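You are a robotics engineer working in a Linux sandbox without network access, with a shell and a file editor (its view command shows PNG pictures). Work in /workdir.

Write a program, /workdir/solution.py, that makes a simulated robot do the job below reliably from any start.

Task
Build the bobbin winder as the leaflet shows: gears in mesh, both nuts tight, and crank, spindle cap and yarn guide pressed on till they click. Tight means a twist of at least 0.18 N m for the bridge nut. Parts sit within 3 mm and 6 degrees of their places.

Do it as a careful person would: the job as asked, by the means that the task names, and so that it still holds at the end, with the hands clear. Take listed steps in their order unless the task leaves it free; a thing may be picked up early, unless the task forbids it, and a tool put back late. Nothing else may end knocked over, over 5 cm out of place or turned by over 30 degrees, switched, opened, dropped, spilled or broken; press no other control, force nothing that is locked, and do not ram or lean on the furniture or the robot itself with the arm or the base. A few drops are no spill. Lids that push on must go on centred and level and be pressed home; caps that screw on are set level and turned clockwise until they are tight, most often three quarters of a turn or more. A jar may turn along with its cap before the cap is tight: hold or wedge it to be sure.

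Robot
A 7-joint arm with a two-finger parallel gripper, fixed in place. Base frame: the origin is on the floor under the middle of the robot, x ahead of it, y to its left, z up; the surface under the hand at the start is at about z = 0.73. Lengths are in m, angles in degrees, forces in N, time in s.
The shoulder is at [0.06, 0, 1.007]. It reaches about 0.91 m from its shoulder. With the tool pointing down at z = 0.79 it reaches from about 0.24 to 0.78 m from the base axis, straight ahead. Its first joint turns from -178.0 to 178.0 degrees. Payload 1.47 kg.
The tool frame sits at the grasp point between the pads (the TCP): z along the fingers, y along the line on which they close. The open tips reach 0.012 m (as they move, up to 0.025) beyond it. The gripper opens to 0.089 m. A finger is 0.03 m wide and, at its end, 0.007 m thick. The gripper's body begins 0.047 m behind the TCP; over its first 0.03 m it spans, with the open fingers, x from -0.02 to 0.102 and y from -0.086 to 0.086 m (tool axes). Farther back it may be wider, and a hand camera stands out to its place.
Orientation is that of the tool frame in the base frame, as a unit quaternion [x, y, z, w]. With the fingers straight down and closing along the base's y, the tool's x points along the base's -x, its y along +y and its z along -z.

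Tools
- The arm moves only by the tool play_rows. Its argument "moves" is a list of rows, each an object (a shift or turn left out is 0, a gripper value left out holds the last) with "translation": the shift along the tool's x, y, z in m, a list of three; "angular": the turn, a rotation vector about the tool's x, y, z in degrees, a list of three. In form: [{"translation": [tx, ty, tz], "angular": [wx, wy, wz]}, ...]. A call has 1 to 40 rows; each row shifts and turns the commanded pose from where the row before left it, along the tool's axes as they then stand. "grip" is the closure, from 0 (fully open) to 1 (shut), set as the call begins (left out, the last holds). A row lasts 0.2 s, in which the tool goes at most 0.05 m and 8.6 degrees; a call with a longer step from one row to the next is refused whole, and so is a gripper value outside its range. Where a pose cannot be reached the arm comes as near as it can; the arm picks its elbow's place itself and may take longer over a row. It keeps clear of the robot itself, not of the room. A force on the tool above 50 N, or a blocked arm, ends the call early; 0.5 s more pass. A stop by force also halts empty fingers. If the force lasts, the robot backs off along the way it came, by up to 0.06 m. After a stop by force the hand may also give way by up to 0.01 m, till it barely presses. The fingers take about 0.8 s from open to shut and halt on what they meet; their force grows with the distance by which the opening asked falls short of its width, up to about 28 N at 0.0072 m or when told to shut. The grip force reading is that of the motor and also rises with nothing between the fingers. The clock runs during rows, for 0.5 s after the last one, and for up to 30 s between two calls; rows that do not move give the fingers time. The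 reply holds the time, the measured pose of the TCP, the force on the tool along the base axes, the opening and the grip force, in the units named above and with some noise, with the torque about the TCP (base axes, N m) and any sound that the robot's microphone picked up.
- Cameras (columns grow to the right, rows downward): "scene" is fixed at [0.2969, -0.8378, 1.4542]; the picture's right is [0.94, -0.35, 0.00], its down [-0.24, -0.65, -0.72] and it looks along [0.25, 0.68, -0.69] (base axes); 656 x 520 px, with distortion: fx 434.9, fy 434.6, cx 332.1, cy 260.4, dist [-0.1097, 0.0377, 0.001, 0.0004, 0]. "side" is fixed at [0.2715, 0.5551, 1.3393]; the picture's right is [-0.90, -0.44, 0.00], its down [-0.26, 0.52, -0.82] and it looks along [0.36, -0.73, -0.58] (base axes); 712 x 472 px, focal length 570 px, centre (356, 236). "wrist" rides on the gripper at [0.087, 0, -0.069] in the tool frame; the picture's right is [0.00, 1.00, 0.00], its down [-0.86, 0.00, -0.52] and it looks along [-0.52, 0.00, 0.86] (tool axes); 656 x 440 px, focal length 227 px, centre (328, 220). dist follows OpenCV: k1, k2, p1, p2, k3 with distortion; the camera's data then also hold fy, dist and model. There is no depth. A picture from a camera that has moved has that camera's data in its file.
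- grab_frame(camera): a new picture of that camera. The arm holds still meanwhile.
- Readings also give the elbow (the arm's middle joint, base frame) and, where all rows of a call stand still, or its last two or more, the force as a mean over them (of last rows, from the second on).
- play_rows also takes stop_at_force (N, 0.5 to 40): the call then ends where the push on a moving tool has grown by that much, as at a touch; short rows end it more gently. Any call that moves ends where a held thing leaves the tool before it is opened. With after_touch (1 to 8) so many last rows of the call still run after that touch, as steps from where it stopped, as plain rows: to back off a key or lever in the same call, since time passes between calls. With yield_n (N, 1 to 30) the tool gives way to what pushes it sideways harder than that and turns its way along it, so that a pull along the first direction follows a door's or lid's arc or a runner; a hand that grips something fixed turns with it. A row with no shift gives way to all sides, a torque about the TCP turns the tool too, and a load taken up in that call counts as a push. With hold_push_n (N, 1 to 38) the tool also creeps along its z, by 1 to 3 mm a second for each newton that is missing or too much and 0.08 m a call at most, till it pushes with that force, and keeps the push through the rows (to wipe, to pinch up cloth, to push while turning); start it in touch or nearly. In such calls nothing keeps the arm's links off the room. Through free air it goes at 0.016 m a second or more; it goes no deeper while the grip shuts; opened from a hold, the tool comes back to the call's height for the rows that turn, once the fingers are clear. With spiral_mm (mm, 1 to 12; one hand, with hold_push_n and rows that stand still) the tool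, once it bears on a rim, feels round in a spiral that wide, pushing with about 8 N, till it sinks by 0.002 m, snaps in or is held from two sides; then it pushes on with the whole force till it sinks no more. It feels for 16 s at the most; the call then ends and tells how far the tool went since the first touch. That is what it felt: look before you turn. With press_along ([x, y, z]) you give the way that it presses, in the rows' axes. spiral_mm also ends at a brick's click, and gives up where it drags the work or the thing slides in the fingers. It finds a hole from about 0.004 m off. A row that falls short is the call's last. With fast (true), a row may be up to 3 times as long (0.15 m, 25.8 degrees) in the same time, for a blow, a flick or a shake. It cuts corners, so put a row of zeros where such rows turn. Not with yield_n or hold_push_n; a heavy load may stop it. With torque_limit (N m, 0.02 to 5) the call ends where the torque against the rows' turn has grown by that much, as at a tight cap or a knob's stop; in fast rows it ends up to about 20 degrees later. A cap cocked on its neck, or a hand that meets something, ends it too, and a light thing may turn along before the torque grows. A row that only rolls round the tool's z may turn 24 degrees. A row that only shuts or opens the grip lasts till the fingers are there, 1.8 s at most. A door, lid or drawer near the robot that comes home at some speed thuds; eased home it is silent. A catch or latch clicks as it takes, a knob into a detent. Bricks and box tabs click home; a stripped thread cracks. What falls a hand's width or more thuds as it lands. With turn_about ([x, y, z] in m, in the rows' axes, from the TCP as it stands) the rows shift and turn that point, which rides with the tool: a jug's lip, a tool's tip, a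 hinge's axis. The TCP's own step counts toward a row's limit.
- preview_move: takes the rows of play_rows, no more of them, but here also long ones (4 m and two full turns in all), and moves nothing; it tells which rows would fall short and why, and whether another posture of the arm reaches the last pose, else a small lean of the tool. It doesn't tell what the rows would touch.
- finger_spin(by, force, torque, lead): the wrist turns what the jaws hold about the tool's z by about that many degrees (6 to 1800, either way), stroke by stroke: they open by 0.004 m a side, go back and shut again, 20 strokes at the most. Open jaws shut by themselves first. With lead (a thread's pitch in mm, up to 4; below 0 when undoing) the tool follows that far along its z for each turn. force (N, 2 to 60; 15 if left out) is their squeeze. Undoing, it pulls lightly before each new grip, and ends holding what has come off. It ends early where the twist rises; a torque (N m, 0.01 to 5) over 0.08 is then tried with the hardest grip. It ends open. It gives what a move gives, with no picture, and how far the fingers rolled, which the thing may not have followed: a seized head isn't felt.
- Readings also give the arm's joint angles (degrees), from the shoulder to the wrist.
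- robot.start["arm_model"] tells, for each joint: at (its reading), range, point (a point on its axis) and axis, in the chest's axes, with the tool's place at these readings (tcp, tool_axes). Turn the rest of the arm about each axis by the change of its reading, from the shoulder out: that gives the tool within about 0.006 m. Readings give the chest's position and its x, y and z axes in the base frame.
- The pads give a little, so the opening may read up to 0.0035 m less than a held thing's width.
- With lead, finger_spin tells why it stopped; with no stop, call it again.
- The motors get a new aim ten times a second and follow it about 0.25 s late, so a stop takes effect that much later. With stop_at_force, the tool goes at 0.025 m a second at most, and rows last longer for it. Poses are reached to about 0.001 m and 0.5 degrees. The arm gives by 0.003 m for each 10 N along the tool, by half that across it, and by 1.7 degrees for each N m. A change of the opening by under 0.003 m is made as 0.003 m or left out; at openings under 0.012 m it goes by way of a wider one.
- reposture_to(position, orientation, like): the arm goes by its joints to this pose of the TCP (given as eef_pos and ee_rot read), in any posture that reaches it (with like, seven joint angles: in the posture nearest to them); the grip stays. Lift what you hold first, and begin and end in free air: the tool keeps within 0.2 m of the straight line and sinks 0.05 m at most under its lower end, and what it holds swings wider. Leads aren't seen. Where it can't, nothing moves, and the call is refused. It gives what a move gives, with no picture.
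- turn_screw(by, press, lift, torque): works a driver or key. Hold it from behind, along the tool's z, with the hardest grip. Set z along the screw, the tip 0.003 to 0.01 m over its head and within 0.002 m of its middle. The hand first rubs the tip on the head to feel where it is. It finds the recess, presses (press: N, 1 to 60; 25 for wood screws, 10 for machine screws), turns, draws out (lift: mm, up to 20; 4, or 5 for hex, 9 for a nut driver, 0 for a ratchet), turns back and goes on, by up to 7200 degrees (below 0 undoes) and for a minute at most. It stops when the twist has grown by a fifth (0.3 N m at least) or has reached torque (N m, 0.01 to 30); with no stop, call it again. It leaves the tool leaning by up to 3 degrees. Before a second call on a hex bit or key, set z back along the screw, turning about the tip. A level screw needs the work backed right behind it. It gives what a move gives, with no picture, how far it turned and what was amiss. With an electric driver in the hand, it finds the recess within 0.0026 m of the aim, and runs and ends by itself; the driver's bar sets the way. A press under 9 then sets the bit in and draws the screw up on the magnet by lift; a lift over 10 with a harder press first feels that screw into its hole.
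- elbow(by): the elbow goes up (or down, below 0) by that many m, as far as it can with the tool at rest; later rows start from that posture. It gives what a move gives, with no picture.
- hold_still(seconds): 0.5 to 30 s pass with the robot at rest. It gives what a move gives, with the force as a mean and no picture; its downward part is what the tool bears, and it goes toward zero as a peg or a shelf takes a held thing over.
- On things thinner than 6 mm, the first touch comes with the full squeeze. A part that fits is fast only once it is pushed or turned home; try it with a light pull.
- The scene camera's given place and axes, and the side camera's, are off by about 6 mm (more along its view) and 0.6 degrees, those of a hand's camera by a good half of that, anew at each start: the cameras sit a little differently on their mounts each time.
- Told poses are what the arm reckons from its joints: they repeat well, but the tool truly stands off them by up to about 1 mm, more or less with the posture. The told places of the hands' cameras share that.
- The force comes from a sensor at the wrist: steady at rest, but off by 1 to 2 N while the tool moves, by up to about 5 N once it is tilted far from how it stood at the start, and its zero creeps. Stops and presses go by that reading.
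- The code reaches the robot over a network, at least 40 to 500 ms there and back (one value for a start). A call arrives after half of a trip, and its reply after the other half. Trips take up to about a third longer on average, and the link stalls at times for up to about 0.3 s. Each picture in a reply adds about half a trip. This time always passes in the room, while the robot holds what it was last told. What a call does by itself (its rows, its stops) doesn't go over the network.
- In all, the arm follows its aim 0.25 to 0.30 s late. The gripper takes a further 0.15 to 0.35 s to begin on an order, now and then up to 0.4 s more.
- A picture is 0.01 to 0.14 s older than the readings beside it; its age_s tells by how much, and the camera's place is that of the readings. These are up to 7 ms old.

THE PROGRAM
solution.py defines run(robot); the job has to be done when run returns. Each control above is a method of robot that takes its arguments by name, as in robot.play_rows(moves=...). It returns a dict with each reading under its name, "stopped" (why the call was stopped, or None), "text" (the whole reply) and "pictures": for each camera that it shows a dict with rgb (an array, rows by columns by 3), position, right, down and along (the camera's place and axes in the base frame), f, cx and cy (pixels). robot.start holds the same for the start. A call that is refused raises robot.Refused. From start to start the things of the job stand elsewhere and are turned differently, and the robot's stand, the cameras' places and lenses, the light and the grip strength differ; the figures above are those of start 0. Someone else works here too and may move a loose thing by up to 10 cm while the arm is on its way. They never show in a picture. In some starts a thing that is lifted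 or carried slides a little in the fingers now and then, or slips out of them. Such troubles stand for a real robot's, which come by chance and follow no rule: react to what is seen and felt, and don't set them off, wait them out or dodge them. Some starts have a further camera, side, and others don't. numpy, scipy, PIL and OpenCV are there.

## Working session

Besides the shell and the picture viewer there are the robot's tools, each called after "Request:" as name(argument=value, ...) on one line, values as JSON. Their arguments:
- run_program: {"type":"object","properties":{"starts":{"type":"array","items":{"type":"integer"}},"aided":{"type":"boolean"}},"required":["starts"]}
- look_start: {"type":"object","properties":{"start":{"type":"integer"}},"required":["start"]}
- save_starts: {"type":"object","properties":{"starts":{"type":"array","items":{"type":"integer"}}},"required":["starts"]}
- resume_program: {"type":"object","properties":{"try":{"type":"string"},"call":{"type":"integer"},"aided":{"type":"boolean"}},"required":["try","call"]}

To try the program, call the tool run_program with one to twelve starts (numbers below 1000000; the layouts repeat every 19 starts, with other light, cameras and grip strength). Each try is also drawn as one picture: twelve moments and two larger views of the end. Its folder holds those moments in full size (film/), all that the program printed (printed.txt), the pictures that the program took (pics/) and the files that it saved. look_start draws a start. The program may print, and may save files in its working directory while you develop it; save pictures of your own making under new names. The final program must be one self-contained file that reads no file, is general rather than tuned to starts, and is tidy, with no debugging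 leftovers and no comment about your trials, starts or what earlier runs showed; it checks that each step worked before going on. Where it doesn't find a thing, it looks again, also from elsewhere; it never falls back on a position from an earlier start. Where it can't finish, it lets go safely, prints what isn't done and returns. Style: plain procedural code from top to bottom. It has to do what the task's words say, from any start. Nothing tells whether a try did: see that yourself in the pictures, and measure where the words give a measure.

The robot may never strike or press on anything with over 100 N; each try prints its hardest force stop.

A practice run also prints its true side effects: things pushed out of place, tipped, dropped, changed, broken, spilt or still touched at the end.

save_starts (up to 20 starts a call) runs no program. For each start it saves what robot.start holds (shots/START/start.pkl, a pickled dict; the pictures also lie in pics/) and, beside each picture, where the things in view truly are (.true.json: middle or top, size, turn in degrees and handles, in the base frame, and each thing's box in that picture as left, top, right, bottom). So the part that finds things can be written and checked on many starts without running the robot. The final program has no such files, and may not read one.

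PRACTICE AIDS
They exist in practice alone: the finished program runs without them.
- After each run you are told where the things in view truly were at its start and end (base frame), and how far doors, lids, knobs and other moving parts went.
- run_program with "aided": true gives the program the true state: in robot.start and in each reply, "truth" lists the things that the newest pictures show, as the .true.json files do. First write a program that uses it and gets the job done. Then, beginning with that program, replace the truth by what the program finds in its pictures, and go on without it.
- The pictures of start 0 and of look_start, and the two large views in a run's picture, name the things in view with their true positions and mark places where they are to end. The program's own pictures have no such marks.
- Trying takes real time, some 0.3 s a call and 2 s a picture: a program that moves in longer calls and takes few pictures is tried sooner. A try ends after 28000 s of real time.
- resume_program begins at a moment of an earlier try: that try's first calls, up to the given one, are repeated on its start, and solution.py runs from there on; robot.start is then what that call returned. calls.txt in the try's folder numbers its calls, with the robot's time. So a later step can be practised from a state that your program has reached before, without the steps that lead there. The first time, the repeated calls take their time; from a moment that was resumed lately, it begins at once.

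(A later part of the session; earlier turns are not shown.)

```bash
cd /workdir && cat src/1_shapes.py; cat dbg.py; cat tv.sh; cat lab.py
```

```text
"""Build the bobbin winder with the arm, by wrist camera and by touch.

Poses are 4 x 4 matrices. Lengths are in metres, save for the drawings of
the parts, which are in millimetres. Angles are in degrees.
"""
from itertools import islice

import cv2
import numpy as np
from numpy.linalg import inv, norm
from scipy import ndimage
from scipy.spatial import cKDTree
from scipy.spatial.transform import Rotation

MM = 0.001
TABLE = 0.73
UP = np.array([0.0, 0.0, 1.0])

# The robot, its last readings and what it has seen so far.
NOW = {}


# ---------------------------------------------------------------- geometry

def shift(x=0.0, y=0.0, z=0.0):
    pose = np.eye(4)
    pose[:3, 3] = x, y, z
    return pose


def spin(vector):
    """The turn by a rotation vector given in radians."""
    pose = np.eye(4)
    pose[:3, :3] = cv2.Rodrigues(np.array(vector, float))[0]
    return pose


def turn(axis, angle):
    return spin(np.eye(3)["xyz".index(axis)] * np.radians(angle))


def placed(pose, points):
    return points @ pose[:3, :3].T + pose[:3, 3]


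def turned_about(point, rotation):
    return shift(*point) @ rotation @ shift(*-np.asarray(point))


def rotation_vector(pose):
    return Rotation.from_matrix(pose[:3, :3]).as_rotvec()


def heading(vector):
    return np.degrees(np.arctan2(vector[1], vector[0]))


def angle_between(a, b):
    return np.degrees(np.arccos(np.clip(a @ b / norm(a) / norm(b), -1, 1)))


def wrapped(angle, period=360):
    return (angle + period / 2) % period - period / 2


def unit(vectors):
    return vectors / np.maximum(norm(vectors, axis=-1, keepdims=True), 1e-12)


def lattice(*axes):
    return np.stack(np.meshgrid(*axes, indexing="ij"), -1).reshape(-1, len(axes))


def spaced(low, high, step):
    """Middles of equal pieces, about step long, between low and high."""
    count = max(1, round(abs(high - low) / step))
    return low + (np.arange(count) + 0.5) * (high - low) / count


# ------------------------------------------------------ drawings of the kit

def lathe(colour, *profile, at=(0, 0)):
    """A round body along z, from the (z, radius) pairs of its profile."""
    return [dict(form="cone", colour=colour, at=np.array(at) * MM,
                 z=np.array([z0, z1]) * MM, r=np.array([r0, r1]) * MM)
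            for (z0, r0), (z1, r1) in zip(profile, profile[1:]) if z1 > z0]


def slab(colour, x, y, z):
    low, high = np.array([x, y, z]).T * MM
    return [dict(form="box", colour=colour, low=low, high=high)]


def bore(z, radius, at=(0, 0)):
    return [dict(form="bore", at=np.array(at) * MM, z=z * MM, r=radius * MM)]


def wheel(colour, z0, z1, count, root, tip):
    tooth = np.array([[root, -2.1, z1], [tip, -1, z1], [tip, 1, z1], [root, 2.1, z1]]) * MM
    teeth = [dict(form="tooth", corners=placed(turn("z", 360 * k / count), tooth))
             for k in range(count)]
    return lathe(colour, (z0, root), (z1, root)) + teeth


def washer(colour, height, radius, hole):
    return lathe(colour, (0, radius), (height, radius)) + bore(0, hole) + bore(height, hole)


def circle(at, z, radius, step):
    """Points round a level circle, and the outward direction at each."""
    angles = spaced(0, 2 * np.pi, step / max(radius, step))
    out = np.c_[np.cos(angles), np.sin(angles), 0 * angles]
    return np.r_[at, z] + radius * out, out


def line(a, b, step):
    """Points along a line, and its direction at each."""
    share = spaced(0, 1, step / norm(b - a))[:, None]
    return a + share * (b - a), np.tile(unit(b - a), (len(share), 1))


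def sharp_edges(piece, step):
    if piece["form"] == "tooth":
        return [line(a, b, 2.5 * MM) for a, b in zip(piece["corners"], piece["corners"][1:])]
    if piece["form"] == "box":
        corners = lattice(*zip(piece["low"], piece["high"]))
        return [line(a, b, step) for a in corners for b in corners
                if (a < b).sum() == 1 and (a == b).sum() == 2]
    rims = [circle(piece["at"], z, r, min(step, r / 2))
            for z, r in zip(np.atleast_1d(piece["z"]), np.atleast_1d(piece["r"]))]
    return [(points, np.cross(UP, out)) for points, out in rims]


def skin_of(piece, step):
    """Patches of points on a solid piece, each with its normals."""
    if piece["form"] == "box":
        patches = []
        for axis, (side, sign) in [(k, s) for k in range(3) for s in (("low", -1), ("high", 1))]:
            spans = [spaced(a, b, step) for a, b in zip(piece["low"], piece["high"])]
            spans[axis] = [piece[side][axis]]
            points = lattice(*spans)
            patches.append((points, np.tile(sign * np.eye(3)[axis], (len(points), 1))))
        return patches
    patches = [circle(piece["at"], z, np.interp(z, piece["z"], piece["r"]), step)
               for z in spaced(*piece["z"], step)]
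    for z, radius, sign in zip(piece["z"], piece["r"], (-1, 1)):
        for r in spaced(0, radius, step):
            points = circle(piece["at"], z, r, step)[0]
            patches.append((points, np.tile(sign * UP, (len(points), 1))))
    return patches


def blocked(solids, points, eye, slack=0.2 * MM):
    """Which points the solids hide from the eye."""
    length = norm(eye - points, axis=1)
    ray = (eye - points) / length[:, None]
    ray[np.abs(ray) < 1e-9] = 1e-9
    hidden = np.zeros(len(points), bool)
    for solid in solids:
        if solid["form"] == "box":
            a, b = (solid["low"] + slack - points) / ray, (solid["high"] - slack - points) / ray
            hidden |= (np.minimum(a, b).max(1).clip(0)
                       < np.minimum(np.maximum(a, b).min(1), length))
            continue
        a, b = [(z - points[:, 2]) / ray[:, 2] for z in solid["z"]]
        first, last = np.minimum(a, b).clip(slack), np.minimum(np.maximum(a, b), length)
        taper = (solid["r"][1] - solid["r"][0]) / (solid["z"][1] - solid["z"][0])
        off = points[:, :2] - solid["at"]
        radius = solid["r"][0] - slack + taper * (points[:, 2] - solid["z"][0])
        square = (ray[:, :2] ** 2).sum(1) - (taper * ray[:, 2]) ** 2
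        linear = (off * ray[:, :2]).sum(1) - radius * taper * ray[:, 2]
        nearest = np.clip(-linear / np.where(np.abs(square) < 1e-9, 1e-9, square), first, last)
        inside = np.min([square * t * t + 2 * linear * t for t in (first, last, nearest)], 0)
        hidden |= (first < last) & (inside + (off ** 2).sum(1) < radius ** 2)
    return hidden


def drawing(pieces, rests=(np.eye(4),), period=0, step=2.5 * MM):
    """Edges, skin and resting poses of a part. After a turn by period about
    its z it looks the same; period 0 stands for a round part."""
    solids = [piece for piece in pieces if piece["form"] in ("cone", "box")]
    for solid in solids:
        solid["outline"] = np.vstack([points for points, _ in sharp_edges(solid, 3 * step)])
    edges = [edge for piece in pieces for edge in sharp_edges(piece, step * 0.6)]
    patches = [(points, normals, np.full(len(points), solid["colour"]))
               for solid in solids for points, normals in skin_of(solid, step)]
    skin, normals, colours = [np.concatenate(column) for column in zip(*patches)]
    bare = ~blocked(solids, skin + 0.3 * MM * normals, skin + 0.6 * MM * normals, 1e-5)
    for hole in [piece for piece in pieces if piece["form"] == "bore"]:
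        bare &= norm(skin - np.r_[hole["at"], hole["z"]], axis=1) > hole["r"] + MM
    rim, tangents = [np.concatenate(column) for column in zip(*edges)]
    hull = np.vstack([rim, skin[bare]])
    low, high = hull.min(0), hull.max(0)
    middle = np.r_[(low + high)[:2] / 2 if period == 360 else (0, 0), (low + high)[2] / 2]
    lying = []
    for rest in rests:
        centre = placed(rest, middle)
        lying.append(shift(-centre[0], -centre[1], -placed(rest, hull)[:, 2].min()) @ rest)
    return dict(solids=solids, rim=rim, tangents=tangents, skin=skin[bare],
                normals=normals[bare], colours=colours[bare], hull=hull, middle=middle,
                size=norm(hull - middle, axis=1).max(), height=high[2], rests=lying,
                period=period, step=step)


# Places on the base plate, whose y runs from the tension post to the far stud.
FAR_STUD, LARGE_PIN, DOUBLE_PIN, SPINDLE_PIN, NEAR_STUD = [
    (0, y) for y in (135, 72, 12, -40.5, -82)]
SOCKET, POST = (28, -130), (-28, -130)

UPRIGHT, UPSIDE_DOWN, ON_SIDE = np.eye(4), turn("y", 180), turn("y", 90)

KIT = {
    "base": drawing(
        slab("green", (-52, 52), (-155, 155), (0, 10))
        + [piece for at in (LARGE_PIN, DOUBLE_PIN, SPINDLE_PIN)
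           for piece in lathe("steel", (10, 2.5), (40, 2.5), at=at)]
        + [piece for at in (FAR_STUD, NEAR_STUD)
           for piece in lathe("steel", (10, 2.5), (55, 2.5), (55, 3), (71.5, 3), at=at)]
        + lathe("green", (10, 11), (25.5, 11), at=SOCKET) + bore(25.5, 4, SOCKET)
        + lathe("green", (10, 10.5), (40, 10.5), at=POST)
        + lathe("steel", (40, 3), (61.5, 3), at=POST),
        period=360, step=5 * MM),
    "leaflet": drawing(
        slab("paper", (-0.5, 0.5), (-210, 210), (0, 297)),
        [turn("y", 28.4)], period=360, step=8 * MM),
    "bridge": drawing(
        slab("beech", (-18, 18), (-122, 122), (0, 10))
        + [piece for z in (0, 10)
           for y, r in ((108.5, 3.5), (45.5, 9.9), (-67, 9.9), (-108.5, 3.5))
           for piece in bore(z, r, (0, y))],
        period=360, step=4 * MM),
    "large gear": drawing(
        wheel("red", 13, 22.4, 36, 41.8, 46.8) + lathe("red", (0, 8.5), (13, 8.5))
        + lathe("red", (22.4, 8.5), (66, 8.5)) + lathe("steel", (66, 5), (74.5, 5), (77, 3.8)),
        [UPRIGHT, turn("y", 127)], period=10, step=3 * MM),
    "double gear": drawing(
        wheel("white", 0, 10, 30, 34.4, 39.5) + wheel("white", 10, 24, 12, 12, 16.5)
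        + lathe("white", (24, 9), (37, 9)) + bore(0, 3) + bore(37, 3),
        [UPRIGHT, turn("y", 138)], period=60, step=3 * MM),
    "spindle gear": drawing(
        wheel("brass", 0, 10, 12, 12, 16.5) + lathe("brass", (10, 8.6), (52, 8.6))
        + lathe("steel", (52, 3.9), (131, 3.9), (131, 2.5), (141, 2.5)),
        [UPRIGHT, turn("y", 96)], period=30),
    "crank": drawing(
        lathe("black", (0, 12), (16, 12)) + bore(0, 5.2)
        + slab("black", (10, 51), (-6.4, 6.4), (0, 7))
        + lathe("brown", (7, 6.4), (17.4, 9.3), (34.2, 9.3), (40, 5.5), at=(44.3, 0)),
        [turn("y", 4.3) @ turn("x", 90), turn("y", 4.3) @ turn("x", -90), UPRIGHT], period=360),
    "yarn guide": drawing(
        lathe("steel", (0, 2.5), (12, 2.5))
        + lathe("white", (12, 8), (44, 8), (51, 4.3), (62, 9), (66, 4.6)),
        [turn("y", 89)]),
    "bobbin": drawing(
        lathe("birch", (0, 20), (4, 20), (4, 7.5), (62, 7.5), (62, 20), (66, 20))
        + bore(0, 4.2) + bore(66, 4.2), [UPRIGHT, ON_SIDE]),
    "spacer": drawing(washer("black", 38, 9, 3), [UPRIGHT, ON_SIDE]),
    "drive collar": drawing(washer("orange", 12, 15, 4), [UPRIGHT, ON_SIDE]),
    "tension disc": drawing(washer("steel", 9, 16, 3.3)),
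    "nut": drawing(
        lathe("steel", (0, 7), (4, 7), (4, 13), (12, 13)) + bore(0, 3) + bore(12, 3),
        [UPRIGHT, ON_SIDE]),
    "tension weight": drawing(
        lathe("brown", (0, 12), (16, 12), (18, 10)) + bore(0, 3.2) + bore(18, 3.2),
        [UPRIGHT, ON_SIDE]),
    "spindle cap": drawing(
        lathe("blue", (0, 11), (14, 11), (18, 7)) + bore(0, 2.7), [UPRIGHT, ON_SIDE]),
}


def thing_at(name, pose):
    return dict(KIT[name], name=name, pose=pose, fitted=False)


def middle_of(thing):
    return placed(thing["pose"], thing["middle"])


# ---------------------------------------------------------------- the hand

WIDEST = 0.0889


def fingertip(opening):
    """How far the fingertips stand beyond the TCP."""
    return np.sqrt(0.055 ** 2 - (0.035465 - (WIDEST - opening) / 2) ** 2) - 0.030039


def hand_boxes(opening):
    """The hand as boxes in the tool frame: rows of x0, x1, y0, y1, z0, z1."""
    tip, half = fingertip(opening), opening / 2
    boxes = []
    for x, y0, y1, z0, z1 in ((0.015, half, half + 0.007, tip - 0.042, tip),
                              (0.011, half, half + 0.0125, tip - 0.042, tip - 0.006),
                              (0.014, half, half + 0.022, tip - 0.055, tip - 0.04),
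                              (0.013, half, max(half + 0.042, 0.05), -0.078, tip - 0.052)):
        boxes += [(-x, x, y0, y1, z0, z1), (-x, x, -y1, -y0, z0, z1)]
    return np.array(boxes + [(-0.027, 0.027, -0.05, 0.05, -0.10, -0.047),
                             (-0.038, 0.038, -0.05, 0.05, -0.29, -0.10),
                             (-0.056, -0.03, -0.018, 0.018, -0.13, -0.092),
                             (0.073, 0.11, -0.016, 0.016, -0.11, -0.072),
                             (0.03, 0.08, -0.01, 0.01, -0.135, -0.09)])


def corners_of(boxes):
    return boxes[:, lattice([0, 1], [2, 3], [4, 5])]




# ======================= DEV WRAPPER
import pickle, time, traceback
np.set_printoptions(precision=4, suppress=True, linewidth=220)
DBG = dict(views=[], f=open('trace.txt', 'w'), clock=0, n=0, truth=[], depth=0)
_print = print
def tr(*a):
    _print('%4d %6.1f' % (DBG['n'], DBG['clock']), ' ' * DBG['depth'], *a, file=DBG['f'], flush=True)
def print(*a):
    tr('PRINT', *a); _print('[%d]' % DBG['clock'], *a)
SKIP = ('clock','eef_pos','ee_rot','force','wrist_torque','opening','grip_force','joint angles','elbow','chest position','chest axes','mean force')
class Spy:
    def __init__(s, robot): s.r = robot; s.start = robot.start; s.Refused = robot.Refused
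    def __getattr__(s, name):
        def call(**k):
            r = getattr(s.r, name)(**k); DBG['n'] += 1
            if 'truth' in r: DBG['truth'] = r['truth']
            if name != 'grab_frame':
                DBG['clock'] = r['clock']
                txt = ' / '.join(l.split('; the commanded')[0].replace('the force on the tool changed by as much as was asked', 'touch')[:200] for l in r['text'].split('\n') if l.split(':')[0] not in SKIP and 'joints allow' not in l)
                o = {a: (round(b, 2) if isinstance(b, float) else b) for a, b in k.items() if a in ('grip', 'stop_at_force', 'hold_push_n', 'spiral_mm')}
                tr('.', name[:4], len(k.get('moves', [])), *['%s=%s' % (a[:6], b) for a, b in o.items()], 'p', r['eef_pos'], 'F', r['force'], 'Tz', r['wrist_torque'][2], 'o', r['opening'], 'g', r['grip_force'], 'q', [round(x) for x in r['joint angles']], txt)
            return r
        return call
NAMES = {'winder base': 'base', 'wooden bobbin': 'bobbin', 'bridge nut': 'nut'}
def versus(thing):
    T = [t for t in DBG['truth'] if NAMES.get(t['name'], t['name']) == thing['name']]
    if not T: return ''
    c = middle_of(thing); t = min(T, key=lambda t: norm(c - t['centre']))
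    return 'err %s tilt %s' % (((c - t['centre']) * 1e3).round(1), t['tilt'])
def six(p): return (p[:3, 3] * 1e3).round(1).tolist() + np.degrees(rotation_vector(p)).round(1).tolist()
def wrap(name, before=None, after=None):
    f = globals()[name]
    def g(*a, **k):
        if before: tr(name.upper(), before(*a, **k))
        DBG['depth'] += 1; t0 = time.time()
        try: r = f(*a, **k)
        finally: DBG['depth'] -= 1
        if after: tr(name.upper(), '->', after(r, *a, **k), '(%.0fs)' % (time.time() - t0))
        return r
    globals()[name] = g
def _look(v):
    DBG['views'].append(dict(n=DBG['n'], hand=v['hand'], opening=v['opening'], truth=DBG['truth'], mount=NOW['mount'], held=NOW['held'] and NOW['held']['name'],
        things=[(t['name'], t['pose'], t['fitted']) for t in NOW['things']]))
    DBG['view'] = v
    return len(DBG['views']) - 1
def hd(h): return 'az %d tilt %d' % (heading(h[:, 0]), angle_between(h[:3, 2], -UP) * np.sign(h[2, 0] + 1e-9))
wrap('look', after=_look)
wrap('do_step', lambda s: s['name'], lambda r, s: r)
wrap('take_stock', lambda: missing(), lambda r: (missing(), six(inv(DBG['m0']) @ NOW['mount'])))
wrap('search', after=lambda r, n, *a, **k: r and '%s %.2f %s' % (n, r['rating'], middle_of(r)))
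wrap('choose_part', after=lambda r, s: (middle_of(r[0]), hd(r[1]['twin'] @ r[1]['tool']), round(r[1]['opening'], 3), 'down' in r[1] and r[1]['down'][:2, 3]))
wrap('is_there', after=lambda r, t, v, *a: '%s %s %.2f %s' % (t['name'], r, rating(t, v), versus(t)))
def held_err():
    t = NOW['held']; return versus(dict(t, pose=NOW['hand'] @ t['in hand']))
wrap('marks_in_hand', after=lambda r, v: '%s n %d miss %.2f %s' % (NOW['held']['name'], len(r[0]), np.abs(r[2]).mean(), held_err()))
wrap('slide_in_hand', after=lambda r, v: '%s %s %s' % (NOW['held']['name'], six(r) if norm(r - np.eye(4)) > 1e-4 else 'none', held_err()))
wrap('sits_at', after=lambda r, t, p: '%s %s rating %.2f off %s %s' % (t['name'], r, rating(t, [DBG['view']]), ((t['pose'] - p)[:3, 3] * 1e3).round(1), versus(t)))
wrap('feel_way', after=lambda r, *a, **k: 'short %.1f' % (r * 1e3))
for n in ('set_down', 'thread_on', 'let_go', 'get_clear'): wrap(n, lambda *a: '')
for n in ('tighten', 'press_home'): wrap(n, lambda *a: '', lambda r, *a: r)
wrap('learn_mount', after=lambda r, p: DBG.update(m0=NOW['mount']))
_run = run
def run(robot):
    try: _run(Spy(robot))
    except Exception: print(traceback.format_exc()[-900:])
    finally:
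        pickle.dump(dict(views=DBG['views'], start={k: v for k, v in robot.start.items() if k != 'pictures'}, wood=NOW.get('wood'), table=NOW.get('table'), clutter=NOW.get('clutter')), open('log.pkl', 'wb'))
#!/bin/bash
# tv.sh run from to [grep -v pattern]
awk -v a=$2 -v b=$3 '$2>=a && $2<=b' runs/$1*/trace.txt | grep -v "${4:-LOOK}" | grep -v LOOK | sed 's/ q \[[^]]*\]//; s/  */ /g; s/, /,/g; s/stopped in row/row/; s/the tool went since the first touch/went/; s/it sank and bears again,or is held from two sides/sank/' | cut -c1-${W:-170}
import glob,pickle,time,sys
from dev import sheet
from PIL import Image
exec(''.join(open(f).read() for f in sorted(glob.glob('src/*.py'))))
np.set_printoptions(precision=4,suppress=True,linewidth=200)
NAMES={'winder base':'base','wooden bobbin':'bobbin','bridge nut':'nut'}
def tpose(t):
    n=NAMES.get(t['name'],t['name']);K=KIT[n];y=t['yaw'];r=K['rests'][0]
    y={'base':y+90,'bridge':y+90,'yarn guide':y+90}.get(n,y)
    if n=='crank' and t['tilt']<45: r=K['rests'][2]
    return n,shift(*t['centre'][:2],TABLE)@turn('z',y)@r
def load(path):
    L=pickle.load(open(path,'rb'));V=[]
    for c in L:
        H=np.eye(4);H[:3,:3]=c['R'];H[:3,3]=c['p'];v=prepared(c,H,c['opening']);v.update(rgb=c['rgb'],tag=c['tag'],truth=c.get('truth'));V.append(v)
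    NOW.update(mount=np.eye(4),things=[])
    T=[thing_at(*tpose(t)) for t in L[0].get('all',[]) if NAMES.get(t['name'],t['name']) in KIT]
    return L,V,T
def show(view,things,z=2,mask=True):
    I=cv2.resize(view['rgb'],None,fx=z,fy=z,interpolation=cv2.INTER_CUBIC)
    if mask:
        m=cv2.resize(free_of_hand(view),None,fx=z,fy=z)<.5;I[m]=I[m]*.6+[0,0,100]
    for t in things:
        for u,v in (edges_in(t,view)[1]+.5)*z-.5: cv2.circle(I,(int(round(u)),int(round(v))),0,(255,0,255),-1)
    return I
def crop(view,t,half=None,size=300,things=None):
    c=pixels_of(view,middle_of(t));half=half or int(1.25*t['size']*view['f']/norm(middle_of(t)-camera_of(view)[:3,3]))+5
    z=size/2/half;M=np.array([[z,0,size/2-z*c[0]],[0,z,size/2-z*c[1]]])
    I=cv2.warpAffine(view['rgb'],M,(size,size),flags=cv2.INTER_CUBIC)
    for x in things or [t]:
        for u,v in edges_in(x,view)[1]*z+M[:,2]: cv2.circle(I,(int(round(u)),int(round(v))),0,(255,0,255),-1)
    return I
def mountstr(): return (NOW['mount'][:3,3]*1e3).round(1),np.degrees(rotation_vector(NOW['mount'])).round(2)

import json,os
class Run:
    def __init__(s,d):
        s.d=d=glob.glob(f'runs/{d}*')[0] if not os.path.isdir(d) else d;s.L=pickle.load(open(d+'/log.pkl','rb'));s.V=s.L['views'];learn_arm(s.L['start'])
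        s.files={int(os.path.basename(f).split('_')[0]):f for f in glob.glob(d+'/pics/*_wrist.png')}
        s.byn={v['n']:v for v in s.V};F=[s.files[k] for k in sorted(s.files)][1:];s.files={v['n']:f for v,f in zip(s.V,F)};assert len(F)==len(s.V),(len(F),len(s.V))
    def view(s,n,state=True):
        e=s.byn[n];f=s.files[n];c=json.load(open(f[:-3]+'json'));c['rgb']=np.array(Image.open(f).convert('RGB'))
        v=prepared(c,e['hand'],e['opening']);v.update(rgb=c['rgb'],truth=e['truth'],n=n)
        if state:
            T=[dict(thing_at(a,b),fitted=c) for a,b,c in e['things']]
            NOW.update(mount=e['mount'],things=T,wood=s.L['wood'],table=s.L['table'],clutter=s.L['clutter'],bumps=np.zeros((0,3)),hand=e['hand'],opening=e['opening'],lost={})
            NOW['base']=([t for t in T if t['name']=='base']+[None])[0]
            H=[t for t in T if t['name']==e['held']];NOW['held']=min(H,key=lambda t:norm(middle_of(t)-e['hand'][:3,3])) if H else None
        return v
def named(n): return [t for t in NOW['things'] if t['name']==n]
def save(ims,cols=4): 
    ims=list(ims);h,w=ims[0].shape[:2];ims+=[np.zeros_like(ims[0])]*(-len(ims)%cols)
    Image.fromarray(np.vstack([np.hstack(ims[i:i+cols]) for i in range(0,len(ims),cols)])).save('v/a.png')
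```

```bash
cd /workdir && ls runs | tail -12; for s in 19 20 21 22 23 24; do echo == $s; grep -E "PRINT|SITS_AT|TIGHTEN" runs/019_start$s/trace.txt | sed 's/  */ /g' | cut -c1-130; done
```

```text
016_start25
016_start26
016_start27
016_start28
017_start19
018_start19
019_start19
019_start20
019_start21
019_start22
019_start23
019_start24
== 19
 60 111.6 SITS_AT -> double gear True rating 0.67 off [ 0.9 -1.1 2.4] err [ 0.2 -0.5 2.9] tilt 0 (1s)
 106 197.8 SITS_AT -> spindle gear True rating 0.54 off [ 0.4 -0.3 0.4] err [-0.4 -0.1 0.9] tilt 0 (1s)
 132 234.4 SITS_AT -> large gear True rating 0.68 off [0.7 0.1 2.1] err [-0.1 -0.3 2.6] tilt 0 (1s)
 158 273.4 SITS_AT -> spacer True rating 0.66 off [ 0.6 3.3 -3.9] err [-1.2 2.9 -3.9] tilt 0 (1s)
 181 312.8 SITS_AT -> spacer True rating 0.36 off [ 0.2 -1.8 -2.8] err [-0.5 -2.2 -2.8] tilt 0 (1s)
 206 365.2 SITS_AT -> bridge True rating 0.80 off [ 0.9 -0.7 2.7] err [0.1 0.4 2.7] tilt 0 (1s)
 229 397.7 SITS_AT -> nut True rating 0.75 off [-1.1 -0.5 -1.5] err [-1.9 0.1 -1.7] tilt 0 (1s)
 229 397.7 TIGHTEN 
 289 538.6 TIGHTEN -> None (207s)
 309 568.1 SITS_AT -> nut True rating 0.76 off [-0.6 0.7 -0.7] err [-1.4 1.3 -0.9] tilt 0 (1s)
 309 568.1 TIGHTEN 
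 504 877.2 PRINT Beginning again: the nut isn't tight.
 507 881.7 TIGHTEN 
 521 906.1 TIGHTEN -> None (32s)
 554 952.9 PRINT Beginning again: the arm refused a move (it found no way there; nothing moved).
 612 1053.3 SITS_AT -> crank True rating 0.71 off [-0.4 2.6 -4.5] err [-0.9 2.4 -3. ] tilt 0 (1s)
 642 1114.2 SITS_AT -> drive collar True rating 0.69 off [-1.4 -0.4 -1.4] err [-1.2 0.7 -1.4] tilt 0 (1s)
 666 1152.6 SITS_AT -> bobbin True rating 0.77 off [-0. -0.9 1.2] err [-0.8 -0.7 1.2] tilt 0 (1s)
 688 1184.8 SITS_AT -> spindle cap True rating 0.68 off [-1.1 -0.4 -1.9] err [-1.9 -0.2 -1.6] tilt 0 (1s)
 719 1232.1 SITS_AT -> tension disc True rating 0.69 off [-0.6 0.1 -0.9] err [-0.4 0.8 -0.4] tilt 0 (1s)
 741 1266.9 SITS_AT -> yarn guide True rating 0.62 off [1.8 3.7 0.5] err [1.1 4.3 0.5] tilt 0 (1s)
 777 1326.8 SITS_AT -> tension weight True rating 0.71 off [-1.8 0.6 -1.9] err [-1.6 1.2 -1.9] tilt 0 (1s)
 780 1331.5 PRINT The bobbin winder is built.
== 20
 40 53.5 PRINT Beginning again: the double gear can't be reached.
 93 161.2 SITS_AT -> double gear True rating 0.66 off [ 1.5 -0. 2.5] err [1.3 0.4 3. ] tilt 0 (1s)
 115 193.5 SITS_AT -> spindle gear True rating 0.53 off [ 1. -0.4 0.5] err [0.8 0.5 1. ] tilt 0 (1s)
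 155 258.3 PRINT Beginning again: the large gear doesn't go home.
 192 313.8 SITS_AT -> large gear True rating 0.63 off [ 1. -0. 2.] err [0.7 0.4 2.5] tilt 0 (1s)
 216 350.2 SITS_AT -> spacer True rating 0.47 off [-0.4 -2.5 -1.8] err [-1.7 -2.1 -1.8] tilt 0 (1s)
 238 386.9 SITS_AT -> spacer True rating 0.34 off [ 1.4 -0.6 -1.8] err [ 0.2 -0.1 -1.8] tilt 0 (1s)
 260 427.6 SITS_AT -> bridge True rating 0.65 off [0.8 0.2 1.6] err [-0.4 -0.9 1.6] tilt 0 (1s)
 281 460.4 SITS_AT -> nut True rating 0.72 off [-0.6 -0.1 -1.4] err [-0.9 0.4 -1.6] tilt 0 (1s)
 281 460.4 TIGHTEN 
 339 601.0 TIGHTEN -> None (212s)
 382 681.1 SITS_AT -> nut True rating 0.80 off [-0.5 0.8 -2. ] err [-0.7 1.3 -2.2] tilt 0 (1s)
 382 681.1 TIGHTEN 
 563 973.3 PRINT Beginning again: the nut isn't tight.
 565 976.6 TIGHTEN 
 575 995.0 TIGHTEN -> None (18s)
 619 1058.6 SITS_AT -> crank True rating 0.72 off [ 0.1 -1.3 -3.1] err [-0.3 -2.7 -2.6] tilt 0 (1s)
 654 1122.8 SITS_AT -> drive collar True rating 0.68 off [-0.3 0.5 -1.4] err [-0.5 0.4 -1.4] tilt 0 (1s)
 698 1197.3 SITS_AT -> bobbin True rating 0.78 off [-0.2 0.2 0.2] err [0.6 0.1 0.2] tilt 0 (1s)
 721 1229.2 SITS_AT -> spindle cap True rating 0.68 off [-1.2 0.4 -1.8] err [-1.4 0.3 -1.5] tilt 0 (1s)
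 750 1274.3 SITS_AT -> tension disc True rating 0.67 off [ 0. 0.2 -0.5] err [ 0.9 0.6 -0. ] tilt 0 (1s)
 774 1315.2 SITS_AT -> yarn guide True rating 0.00 off [-1.6 1.1 -0.8] err [-100.7 -120.5 37.2] tilt 89 (1s)
 787 1341.1 PRINT Beginning again: the yarn guide hasn't clicked.
 802 1367.8 PRINT Beginning again: the yarn guide hasn't clicked.
 818 1395.7 PRINT Beginning again: the yarn guide hasn't clicked.
 833 1422.9 PRINT Beginning again: the yarn guide hasn't clicked.
 848 1449.6 PRINT Beginning again: the yarn guide hasn't clicked.
 863 1476.3 PRINT Beginning again: the yarn guide hasn't clicked.
 879 1504.2 PRINT Beginning again: the yarn guide hasn't clicked.
 896 1534.1 PRINT Beginning again: the yarn guide hasn't clicked.
 901 1542.5 PRINT Not done: yarn guide, tension weight.
== 21
 63 118.7 SITS_AT -> double gear True rating 0.68 off [0.7 0.3 2.1] err [0.9 0.6 2.6] tilt 0 (1s)
 86 151.5 SITS_AT -> spindle gear True rating 0.57 off [0. 0.1 0.5] err [0.2 0.9 1. ] tilt 0 (1s)
 107 180.8 SITS_AT -> large gear True rating 0.71 off [0.6 0.7 1.9] err [0.8 1. 2.4] tilt 0 (1s)
 129 215.2 SITS_AT -> spacer True rating 0.59 off [ 0.4 -1.7 -1.1] err [ 0.5 -2.4 -1.1] tilt 0 (1s)
 150 250.2 SITS_AT -> spacer True rating 0.48 off [ 0.2 0.1 -0.7] err [ 0.4 0.4 -0.7] tilt 0 (1s)
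 175 314.2 SITS_AT -> bridge True rating 0.63 off [-2.1 -0.4 1.7] err [0. 0.4 1.7] tilt 0 (1s)
 200 357.2 SITS_AT -> nut True rating 0.77 off [-2.3 1.1 0. ] err [-0.3 1.4 -0.2] tilt 0 (1s)
 200 357.2 TIGHTEN 
 275 536.4 PRINT Beginning again: the nut isn't tight.
 278 541.0 TIGHTEN 
 287 565.9 TIGHTEN -> None (29s)
 313 606.9 SITS_AT -> nut True rating 0.60 off [-1.3 4.7 -2.9] err [-0. 3. -3.1] tilt 0 (1s)
 313 606.9 TIGHTEN 
 500 914.0 PRINT Beginning again: the nut isn't tight.
 502 917.3 TIGHTEN 
 517 943.1 PRINT Beginning again: the nut isn't tight.
 519 946.4 TIGHTEN 
 529 965.2 TIGHTEN -> None (18s)
 575 1024.0 PRINT Beginning again: something is no longer where it was.
 611 1080.6 PRINT Beginning again: the arm refused a move (it found no way there; nothing moved).
 668 1170.6 SITS_AT -> crank True rating 0.48 off [ 1.6 2.5 -0.7] err [ 0.4 -0.1 -0.2] tilt 0 (1s)
 726 1296.8 SITS_AT -> drive collar True rating 0.76 off [ 0.1 2.3 -1.6] err [-0.7 0.1 -1.6] tilt 0 (1s)
 768 1376.7 SITS_AT -> bobbin True rating 0.78 off [0.8 2.3 0.1] err [0. 1.1 0.1] tilt 0 (1s)
 794 1430.0 SITS_AT -> spindle cap True rating 0.70 off [ 0.7 2.7 -2. ] err [-1.1 0.5 -1.7] tilt 0 (1s)
 832 1497.2 SITS_AT -> tension disc True rating 0.69 off [ 2. 2.5 -1.3] err [ 0.2 0.8 -0.8] tilt 0 (1s)
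 855 1538.0 SITS_AT -> yarn guide True rating 0.64 off [1.6 2.5 0.4] err [-0.1 0.8 0.4] tilt 0 (1s)
 888 1596.6 SITS_AT -> tension weight True rating 0.79 off [ 1.7 2.4 -0.6] err [-0.1 0.7 -0.6] tilt 0 (1s)
 890 1600.1 PRINT The bobbin winder is built.
== 22
 55 117.2 PRINT Beginning again: the double gear slipped out of the fingers.
 122 222.6 SITS_AT -> double gear True rating 0.67 off [0.3 0. 2.3] err [0.3 0.3 2.8] tilt 0 (1s)
 145 263.2 SITS_AT -> spindle gear True rating 0.55 off [0.9 0.4 0.9] err [0.9 0.1 1.4] tilt 0 (1s)
 168 300.3 SITS_AT -> large gear True rating 0.68 off [ 0.5 -0.4 1.9] err [ 0.4 -0.2 2.4] tilt 0 (1s)
 195 347.3 SITS_AT -> spacer True rating 0.47 off [-0.1 -3. -1. ] err [-1.2 -2.8 -1. ] tilt 0 (1s)
 237 425.8 SITS_AT -> spacer True rating 0.38 off [ 0.2 -0.6 -0.8] err [ 0.3 -1.3 -0.8] tilt 0 (1s)
 263 476.4 SITS_AT -> bridge True rating 0.65 off [0.1 0.8 1.9] err [0.1 0.5 1.9] tilt 0 (1s)
 312 550.5 PRINT Beginning again: something is no longer where it was.
 341 602.2 SITS_AT -> nut True rating 0.79 off [-1.7 -0.3 -2.5] err [-1.8 -0.1 -2.7] tilt 0 (1s)
 341 602.2 TIGHTEN 
 416 806.5 PRINT Beginning again: the nut isn't tight.
 418 810.2 TIGHTEN 
 421 818.1 PRINT Beginning again: the fingers met something beside the nut.
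 423 821.8 TIGHTEN 
 426 826.7 PRINT Beginning again: the fingers met something beside the nut.
 428 830.3 TIGHTEN 
 431 835.3 PRINT Beginning again: the fingers met something beside the nut.
 433 839.0 TIGHTEN 
 436 844.0 PRINT Beginning again: the fingers met something beside the nut.
 438 847.6 TIGHTEN 
 441 852.5 PRINT Beginning again: the fingers met something beside the nut.
 443 856.2 TIGHTEN 
 446 861.2 PRINT Beginning again: the fingers met something beside the nut.
 450 868.5 PRINT Not done: nut, nut, crank, drive collar, bobbin, spindle cap, tension disc, yarn guide, tension weight.
== 23
 64 130.9 SITS_AT -> double gear True rating 0.66 off [-0.3 0.2 1.9] err [-0.3 0. 2.4] tilt 0 (1s)
 85 163.8 SITS_AT -> spindle gear True rating 0.58 off [ 0.2 -0.2 0.8] err [ 0.1 -0.8 1.3] tilt 0 (1s)
 111 202.5 SITS_AT -> large gear True rating 0.71 off [-0.6 0.2 2. ] err [0.4 0.1 2.5] tilt 0 (1s)
 135 245.5 SITS_AT -> spacer True rating 0.54 off [ 0.9 -2.4 -0.8] err [ 1. -3.5 -0.8] tilt 0 (1s)
 181 309.4 PRINT Beginning again: something is no longer where it was.
 206 359.7 SITS_AT -> spacer True rating 0.41 off [ 0.2 -0.4 -0.3] err [-0.8 -0.6 -0.3] tilt 0 (1s)
 229 401.6 SITS_AT -> bridge True rating 0.64 off [0.3 1.1 1.9] err [-0.7 -0.6 1.9] tilt 0 (1s)
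 253 441.4 SITS_AT -> nut True rating 0.80 off [-2.9 0.3 -2.2] err [-1.9 0.1 -2.4] tilt 0 (1s)
 253 441.4 TIGHTEN 
 312 587.0 TIGHTEN -> None (217s)
 358 692.0 SITS_AT -> nut True rating 0.80 off [-1.8 3.1 -3.5] err [-0.8 2.9 -3.7] tilt 0 (1s)
 358 692.0 TIGHTEN 
 597 1108.7 PRINT Beginning again: the nut isn't tight.
 600 1113.5 TIGHTEN 
 614 1139.2 PRINT Beginning again: the nut isn't tight.
 617 1144.0 TIGHTEN 
 636 1177.1 PRINT Beginning again: the nut isn't tight.
 639 1181.8 TIGHTEN 
 653 1207.2 PRINT Beginning again: the nut isn't tight.
 655 1210.7 TIGHTEN 
 670 1237.5 PRINT Beginning again: the nut isn't tight.
 672 1240.9 TIGHTEN 
 687 1268.5 PRINT Beginning again: the nut isn't tight.
 689 1272.0 TIGHTEN 
 704 1299.8 PRINT Beginning again: the nut isn't tight.
 706 1303.2 TIGHTEN 
 715 1321.0 TIGHTEN -> None (17s)
 750 1373.8 PRINT Beginning again: the arm refused a move (it found no way there; nothing moved).
 823 1494.0 SITS_AT -> crank True rating 0.61 off [ 0.2 2. -2.9] err [ 0.2 2. -2.4] tilt 0 (1s)
 859 1570.9 SITS_AT -> drive collar True rating 0.75 off [-1.8 0.5 -1.5] err [-1.8 0.9 -1.5] tilt 0 (1s)
 905 1658.3 SITS_AT -> bobbin True rating 0.77 off [-1.9 -0.2 -0.1] err [-0.9 0.2 -0.1] tilt 0 (1s)
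 928 1692.9 SITS_AT -> spindle cap True rating 0.68 off [-1.2 0.2 -1.8] err [-1.2 0.6 -1.5] tilt 0 (1s)
 952 1756.1 PRINT Beginning again: the tension disc slipped out of the fingers.
1027 1896.5 SITS_AT -> tension disc True rating 0.75 off [-0.6 1.5 -3. ] err [-0.6 1.3 -3.5] tilt 180 (1s)
1067 1961.6 SITS_AT -> yarn guide True rating 0.79 off [-1.6 -1.7 0.7] err [-1.6 -1.9 0.7] tilt 0 (1s)
1103 2027.5 SITS_AT -> tension weight True rating 0.77 off [-2.6 0.7 -0.9] err [-1.6 0.6 -0.9] tilt 0 (1s)
1105 2031.2 PRINT The bobbin winder is built.
== 24
 82 161.9 SITS_AT -> double gear True rating 0.72 off [1. 0.3 2. ] err [0.7 0.7 2.5] tilt 0 (1s)
 103 195.8 SITS_AT -> spindle gear True rating 0.55 off [0.5 0. 0.9] err [0.3 0.9 1.4] tilt 0 (1s)
 124 232.3 SITS_AT -> large gear True rating 0.70 off [0.9 0.2 1.8] err [0.6 0.6 2.3] tilt 0 (1s)
 129 240.7 PRINT Beginning again: the spacer stands a little elsewhere.
 150 278.4 SITS_AT -> spacer True rating 0.57 off [-0.2 -1.7 -1.2] err [-0.6 -2.3 -1.2] tilt 0 (1s)
 194 364.1 SITS_AT -> spacer True rating 0.41 off [ 0.7 -0.5 -1.8] err [ 0.5 -1.1 -1.8] tilt 0 (1s)
 217 411.1 SITS_AT -> bridge True rating 0.75 off [0.7 1.3 1.8] err [0.4 1.2 1.8] tilt 0 (1s)
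 237 444.4 SITS_AT -> nut True rating 0.76 off [-1.1 -0.4 -1.6] err [-1.5 0. -1.8] tilt 0 (1s)
 237 444.4 TIGHTEN 
 292 588.3 TIGHTEN -> None (217s)
 304 608.5 PRINT Beginning again: the nut slipped out of the fingers.
 369 711.0 SITS_AT -> nut True rating 0.80 off [-0.2 0.3 0.6] err [-0.3 0.7 0.4] tilt 0 (1s)
 369 711.0 TIGHTEN 
 573 1090.4 TIGHTEN -> None (636s)
 609 1150.9 PRINT Beginning again: the arm refused a move (it found no way there; nothing moved).
 668 1238.5 PRINT Beginning again: something is no longer where it was.
 718 1314.1 PRINT Beginning again: something is no longer where it was.
 769 1389.5 PRINT Beginning again: something is no longer where it was.
 819 1465.5 PRINT Beginning again: something is no longer where it was.
 869 1541.9 PRINT Beginning again: something is no longer where it was.
 920 1620.8 PRINT Beginning again: something is no longer where it was.
 971 1697.1 PRINT Beginning again: something is no longer where it was.
 975 1706.7 PRINT Not done: crank, drive collar, bobbin, spindle cap, tension disc, yarn guide, tension weight.
```

```bash
cd /workdir && ls runs/019_start23 | head -20; W=150 ./tv.sh 019_start23 692 790 | head -70
```

```text
calls.txt
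film
film.png
log.pkl
pics
printed.txt
solution.py
trace.txt
 357 692.0 . play 7 p [0.5612,-0.2712,0.8818] F [-0.4,-0.6,0.7] Tz 0.0 o 0.0334 g 0.0 
 358 692.0 SITS_AT -> nut True rating 0.80 off [-1.8 3.1 -3.5] err [-0.8 2.9 -3.7] tilt 0 (1s)
 358 692.0 TIGHTEN 
 359 694.1 . play 2 p [0.5619,-0.271,0.9274] F [-0.6,-0.8,0.9] Tz 0.0 o 0.0334 g 0.0 
 360 695.3 . repo 0 p [0.5635,-0.272,0.9275] F [-1.2,-0.4,0.9] Tz -0.01 o 0.0334 g 0.0 
 361 697.0 . play 5 p [0.5626,-0.2717,0.8406] F [-0.6,-0.5,0.7] Tz 0.0 o 0.0334 g 0.0 
 362 699.5 . play 9 stop_a=4 p [0.5633,-0.2726,0.8168] F [-0.6,-0.7,0.8] Tz 0.0 o 0.0334 g 0.0 
 362 699.5 FEEL_WAY -> short 0.5 (1s)
 363 701.6 . play 6 p [0.5635,-0.2724,0.8165] F [-0.5,-0.5,0.6] Tz 0.0 o 0.0334 g 0.1 
 364 703.5 . play 6 p [0.5631,-0.2727,0.8169] F [-0.5,-1.0,0.7] Tz 0.0 o 0.0334 g 0.1 
 365 704.8 . play 1 grip=1.0 p [0.5629,-0.2728,0.8167] F [-1.3,-0.9,0.6] Tz 0.0 o 0.0255 g 28.5 
 366 707.1 . play 8 p [0.5618,-0.2731,0.8164] F [-5.9,0.3,4.2] Tz 0.02 o 0.0255 g 28.2 
 367 708.9 . play 1 grip=0.62 p [0.5619,-0.273,0.8164] F [-0.5,-0.7,0.8] Tz -0.01 o 0.0346 g 0.1 
 368 710.2 . play 3 p [0.5638,-0.2719,0.8151] F [-0.6,-0.5,0.6] Tz 0.0 o 0.035 g 0.0 
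 369 712.1 . play 6 p [0.5646,-0.2713,0.8155] F [-0.5,-0.7,0.7] Tz 0.0 o 0.035 g 0.1 
 370 713.4 . play 1 grip=1.0 p [0.5627,-0.273,0.8153] F [-3.7,-1.2,1.7] Tz -0.01 o 0.0255 g 27.8 
 371 715.8 . play 8 p [0.5619,-0.2728,0.8151] F [-6.1,0.0,4.2] Tz 0.02 o 0.0255 g 28.2 
 372 717.5 . play 1 grip=0.62 p [0.5619,-0.2728,0.8151] F [-0.7,-0.7,0.7] Tz 0.0 o 0.0346 g 0.0 
 373 718.8 . play 3 p [0.5649,-0.2714,0.8151] F [-0.8,-0.7,0.6] Tz 0.0 o 0.0346 g 0.1 
 374 720.8 . play 6 p [0.5651,-0.2706,0.8152] F [-0.6,-0.8,0.5] Tz -0.01 o 0.0346 g 0.1 
 375 722.4 . play 1 grip=1.0 p [0.5626,-0.2726,0.8151] F [-4.3,-1.8,1.7] Tz -0.03 o 0.0255 g 27.8 
 376 724.7 . play 8 p [0.5621,-0.2729,0.8147] F [-5.1,-1.2,2.5] Tz 0.03 o 0.0255 g 28.0 
 377 726.2 . play 1 grip=0.62 p [0.5621,-0.2729,0.8147] F [-0.6,-0.5,0.6] Tz 0.0 o 0.0346 g 0.0 
 378 727.6 . play 3 p [0.5663,-0.2704,0.8159] F [-0.5,-0.8,0.6] Tz 0.0 o 0.0346 g 0.0 
 379 729.5 . play 6 p [0.5662,-0.27,0.816] F [-0.6,-0.7,0.9] Tz -0.01 o 0.0346 g 0.1 
 380 731.2 . play 1 grip=1.0 p [0.5627,-0.2725,0.8157] F [-6.0,-2.4,2.3] Tz -0.01 o 0.0255 g 27.6 
 381 733.5 . play 8 p [0.5621,-0.2727,0.8157] F [-8.7,-0.5,5.5] Tz 0.02 o 0.0255 g 28.3 
 382 735.2 . play 1 grip=0.62 p [0.562,-0.2727,0.8157] F [-0.6,-0.7,0.7] Tz -0.01 o 0.0346 g 0.1 
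 383 736.6 . play 3 p [0.5669,-0.2699,0.8157] F [-0.5,-0.6,0.6] Tz 0.0 o 0.0346 g 0.0 
 384 738.7 . play 6 p [0.5666,-0.2702,0.8157] F [-1.6,-2.0,0.5] Tz 0.0 o 0.035 g 0.7 
 385 740.2 . play 1 grip=1.0 p [0.563,-0.2729,0.8162] F [-8.9,-4.0,3.3] Tz 0.0 o 0.0258 g 27.9 
 386 742.5 . play 8 p [0.5618,-0.2732,0.816] F [-11.4,-3.2,5.5] Tz 0.03 o 0.0258 g 27.7 
 387 744.3 . play 1 grip=0.62 p [0.5618,-0.2732,0.816] F [-0.4,-0.8,0.7] Tz 0.0 o 0.0346 g 0.0 
 388 745.6 . play 3 p [0.568,-0.269,0.8149] F [-0.7,-0.8,0.6] Tz 0.0 o 0.0346 g 0.2 
 389 747.5 . play 6 p [0.5662,-0.2696,0.8144] F [-3.7,-1.7,-0.2] Tz -0.03 o 0.035 g 1.2 
 390 749.0 . play 1 grip=1.0 p [0.563,-0.2731,0.8148] F [-9.6,-3.9,2.0] Tz -0.02 o 0.0255 g 27.9 
 391 751.3 . play 8 p [0.5617,-0.273,0.8146] F [-11.4,-2.8,5.4] Tz 0.03 o 0.0255 g 27.6 
 392 753.1 . play 1 grip=0.62 p [0.5618,-0.273,0.8147] F [-0.4,-0.8,0.8] Tz -0.01 o 0.0346 g 0.1 
 393 754.4 . play 3 p [0.5688,-0.2674,0.8158] F [-0.5,-0.8,0.8] Tz -0.01 o 0.0346 g 0.0 
 394 756.3 . play 6 p [0.566,-0.2686,0.814] F [-4.9,-1.2,0.0] Tz -0.04 o 0.0353 g 2.0 
 395 757.6 . play 1 grip=1.0 p [0.5627,-0.2724,0.8147] F [-11.4,-3.0,3.4] Tz -0.02 o 0.0255 g 28.2 
 396 759.9 . play 8 p [0.5622,-0.2728,0.8146] F [-12.8,-2.3,4.6] Tz 0.03 o 0.0255 g 28.5 
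 397 761.7 . play 1 grip=0.62 p [0.5622,-0.2728,0.8147] F [-0.3,-0.7,0.9] Tz -0.01 o 0.0334 g 0.1 
 398 763.0 . play 3 p [0.5701,-0.2672,0.8155] F [-0.4,-0.9,0.8] Tz 0.0 o 0.0334 g 0.0 
 399 764.9 . play 6 p [0.566,-0.269,0.8137] F [-5.9,-2.3,0.3] Tz -0.04 o 0.035 g 2.2 
 400 766.2 . play 1 grip=1.0 p [0.5628,-0.2725,0.8143] F [-11.7,-4.5,1.5] Tz -0.01 o 0.0255 g 28.0 
 401 768.5 . play 8 p [0.5624,-0.2726,0.8141] F [-12.8,-4.4,3.2] Tz 0.02 o 0.0255 g 28.1 
 402 770.2 . play 1 grip=0.62 p [0.5624,-0.2726,0.8142] F [-0.3,-0.9,0.8] Tz -0.01 o 0.0346 g 0.0 
 403 771.5 . play 3 p [0.5704,-0.267,0.8174] F [-0.5,-1.0,1.0] Tz -0.01 o 0.0346 g 0.1 
 404 773.5 . play 6 p [0.5667,-0.2691,0.8152] F [-5.0,-2.6,0.0] Tz -0.02 o 0.0353 g 2.0 
 405 775.0 . play 1 grip=1.0 p [0.5634,-0.2731,0.8156] F [-10.5,-5.1,2.0] Tz -0.02 o 0.0255 g 27.5 
 406 777.3 . play 8 p [0.5624,-0.2731,0.8154] F [-12.7,-4.4,3.3] Tz 0.03 o 0.0255 g 27.3 
 407 779.0 . play 1 grip=0.62 p [0.5622,-0.2732,0.8154] F [-0.3,-0.7,0.9] Tz 0.0 o 0.0346 g 0.1 
 408 780.4 . play 3 p [0.5715,-0.2654,0.8174] F [-0.4,-0.9,0.7] Tz 0.0 o 0.0346 g 0.0 
 409 782.3 . play 6 p [0.5665,-0.2684,0.8153] F [-6.9,-3.0,0.6] Tz -0.04 o 0.0357 g 3.2 
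 410 783.6 . play 1 grip=1.0 p [0.5631,-0.2719,0.8159] F [-13.6,-4.7,3.6] Tz -0.04 o 0.0255 g 28.2 
 411 785.9 . play 8 p [0.5636,-0.272,0.8157] F [-13.9,-4.4,5.1] Tz 0.01 o 0.0255 g 27.9 
 412 787.4 . play 1 grip=0.62 p [0.5635,-0.2721,0.8157] F [-0.4,-0.8,1.0] Tz -0.01 o 0.0346 g 0.1 
 413 788.7 . play 3 p [0.5707,-0.2658,0.8169] F [-0.4,-0.9,0.9] Tz -0.01 o 0.0346 g 0.0 
```

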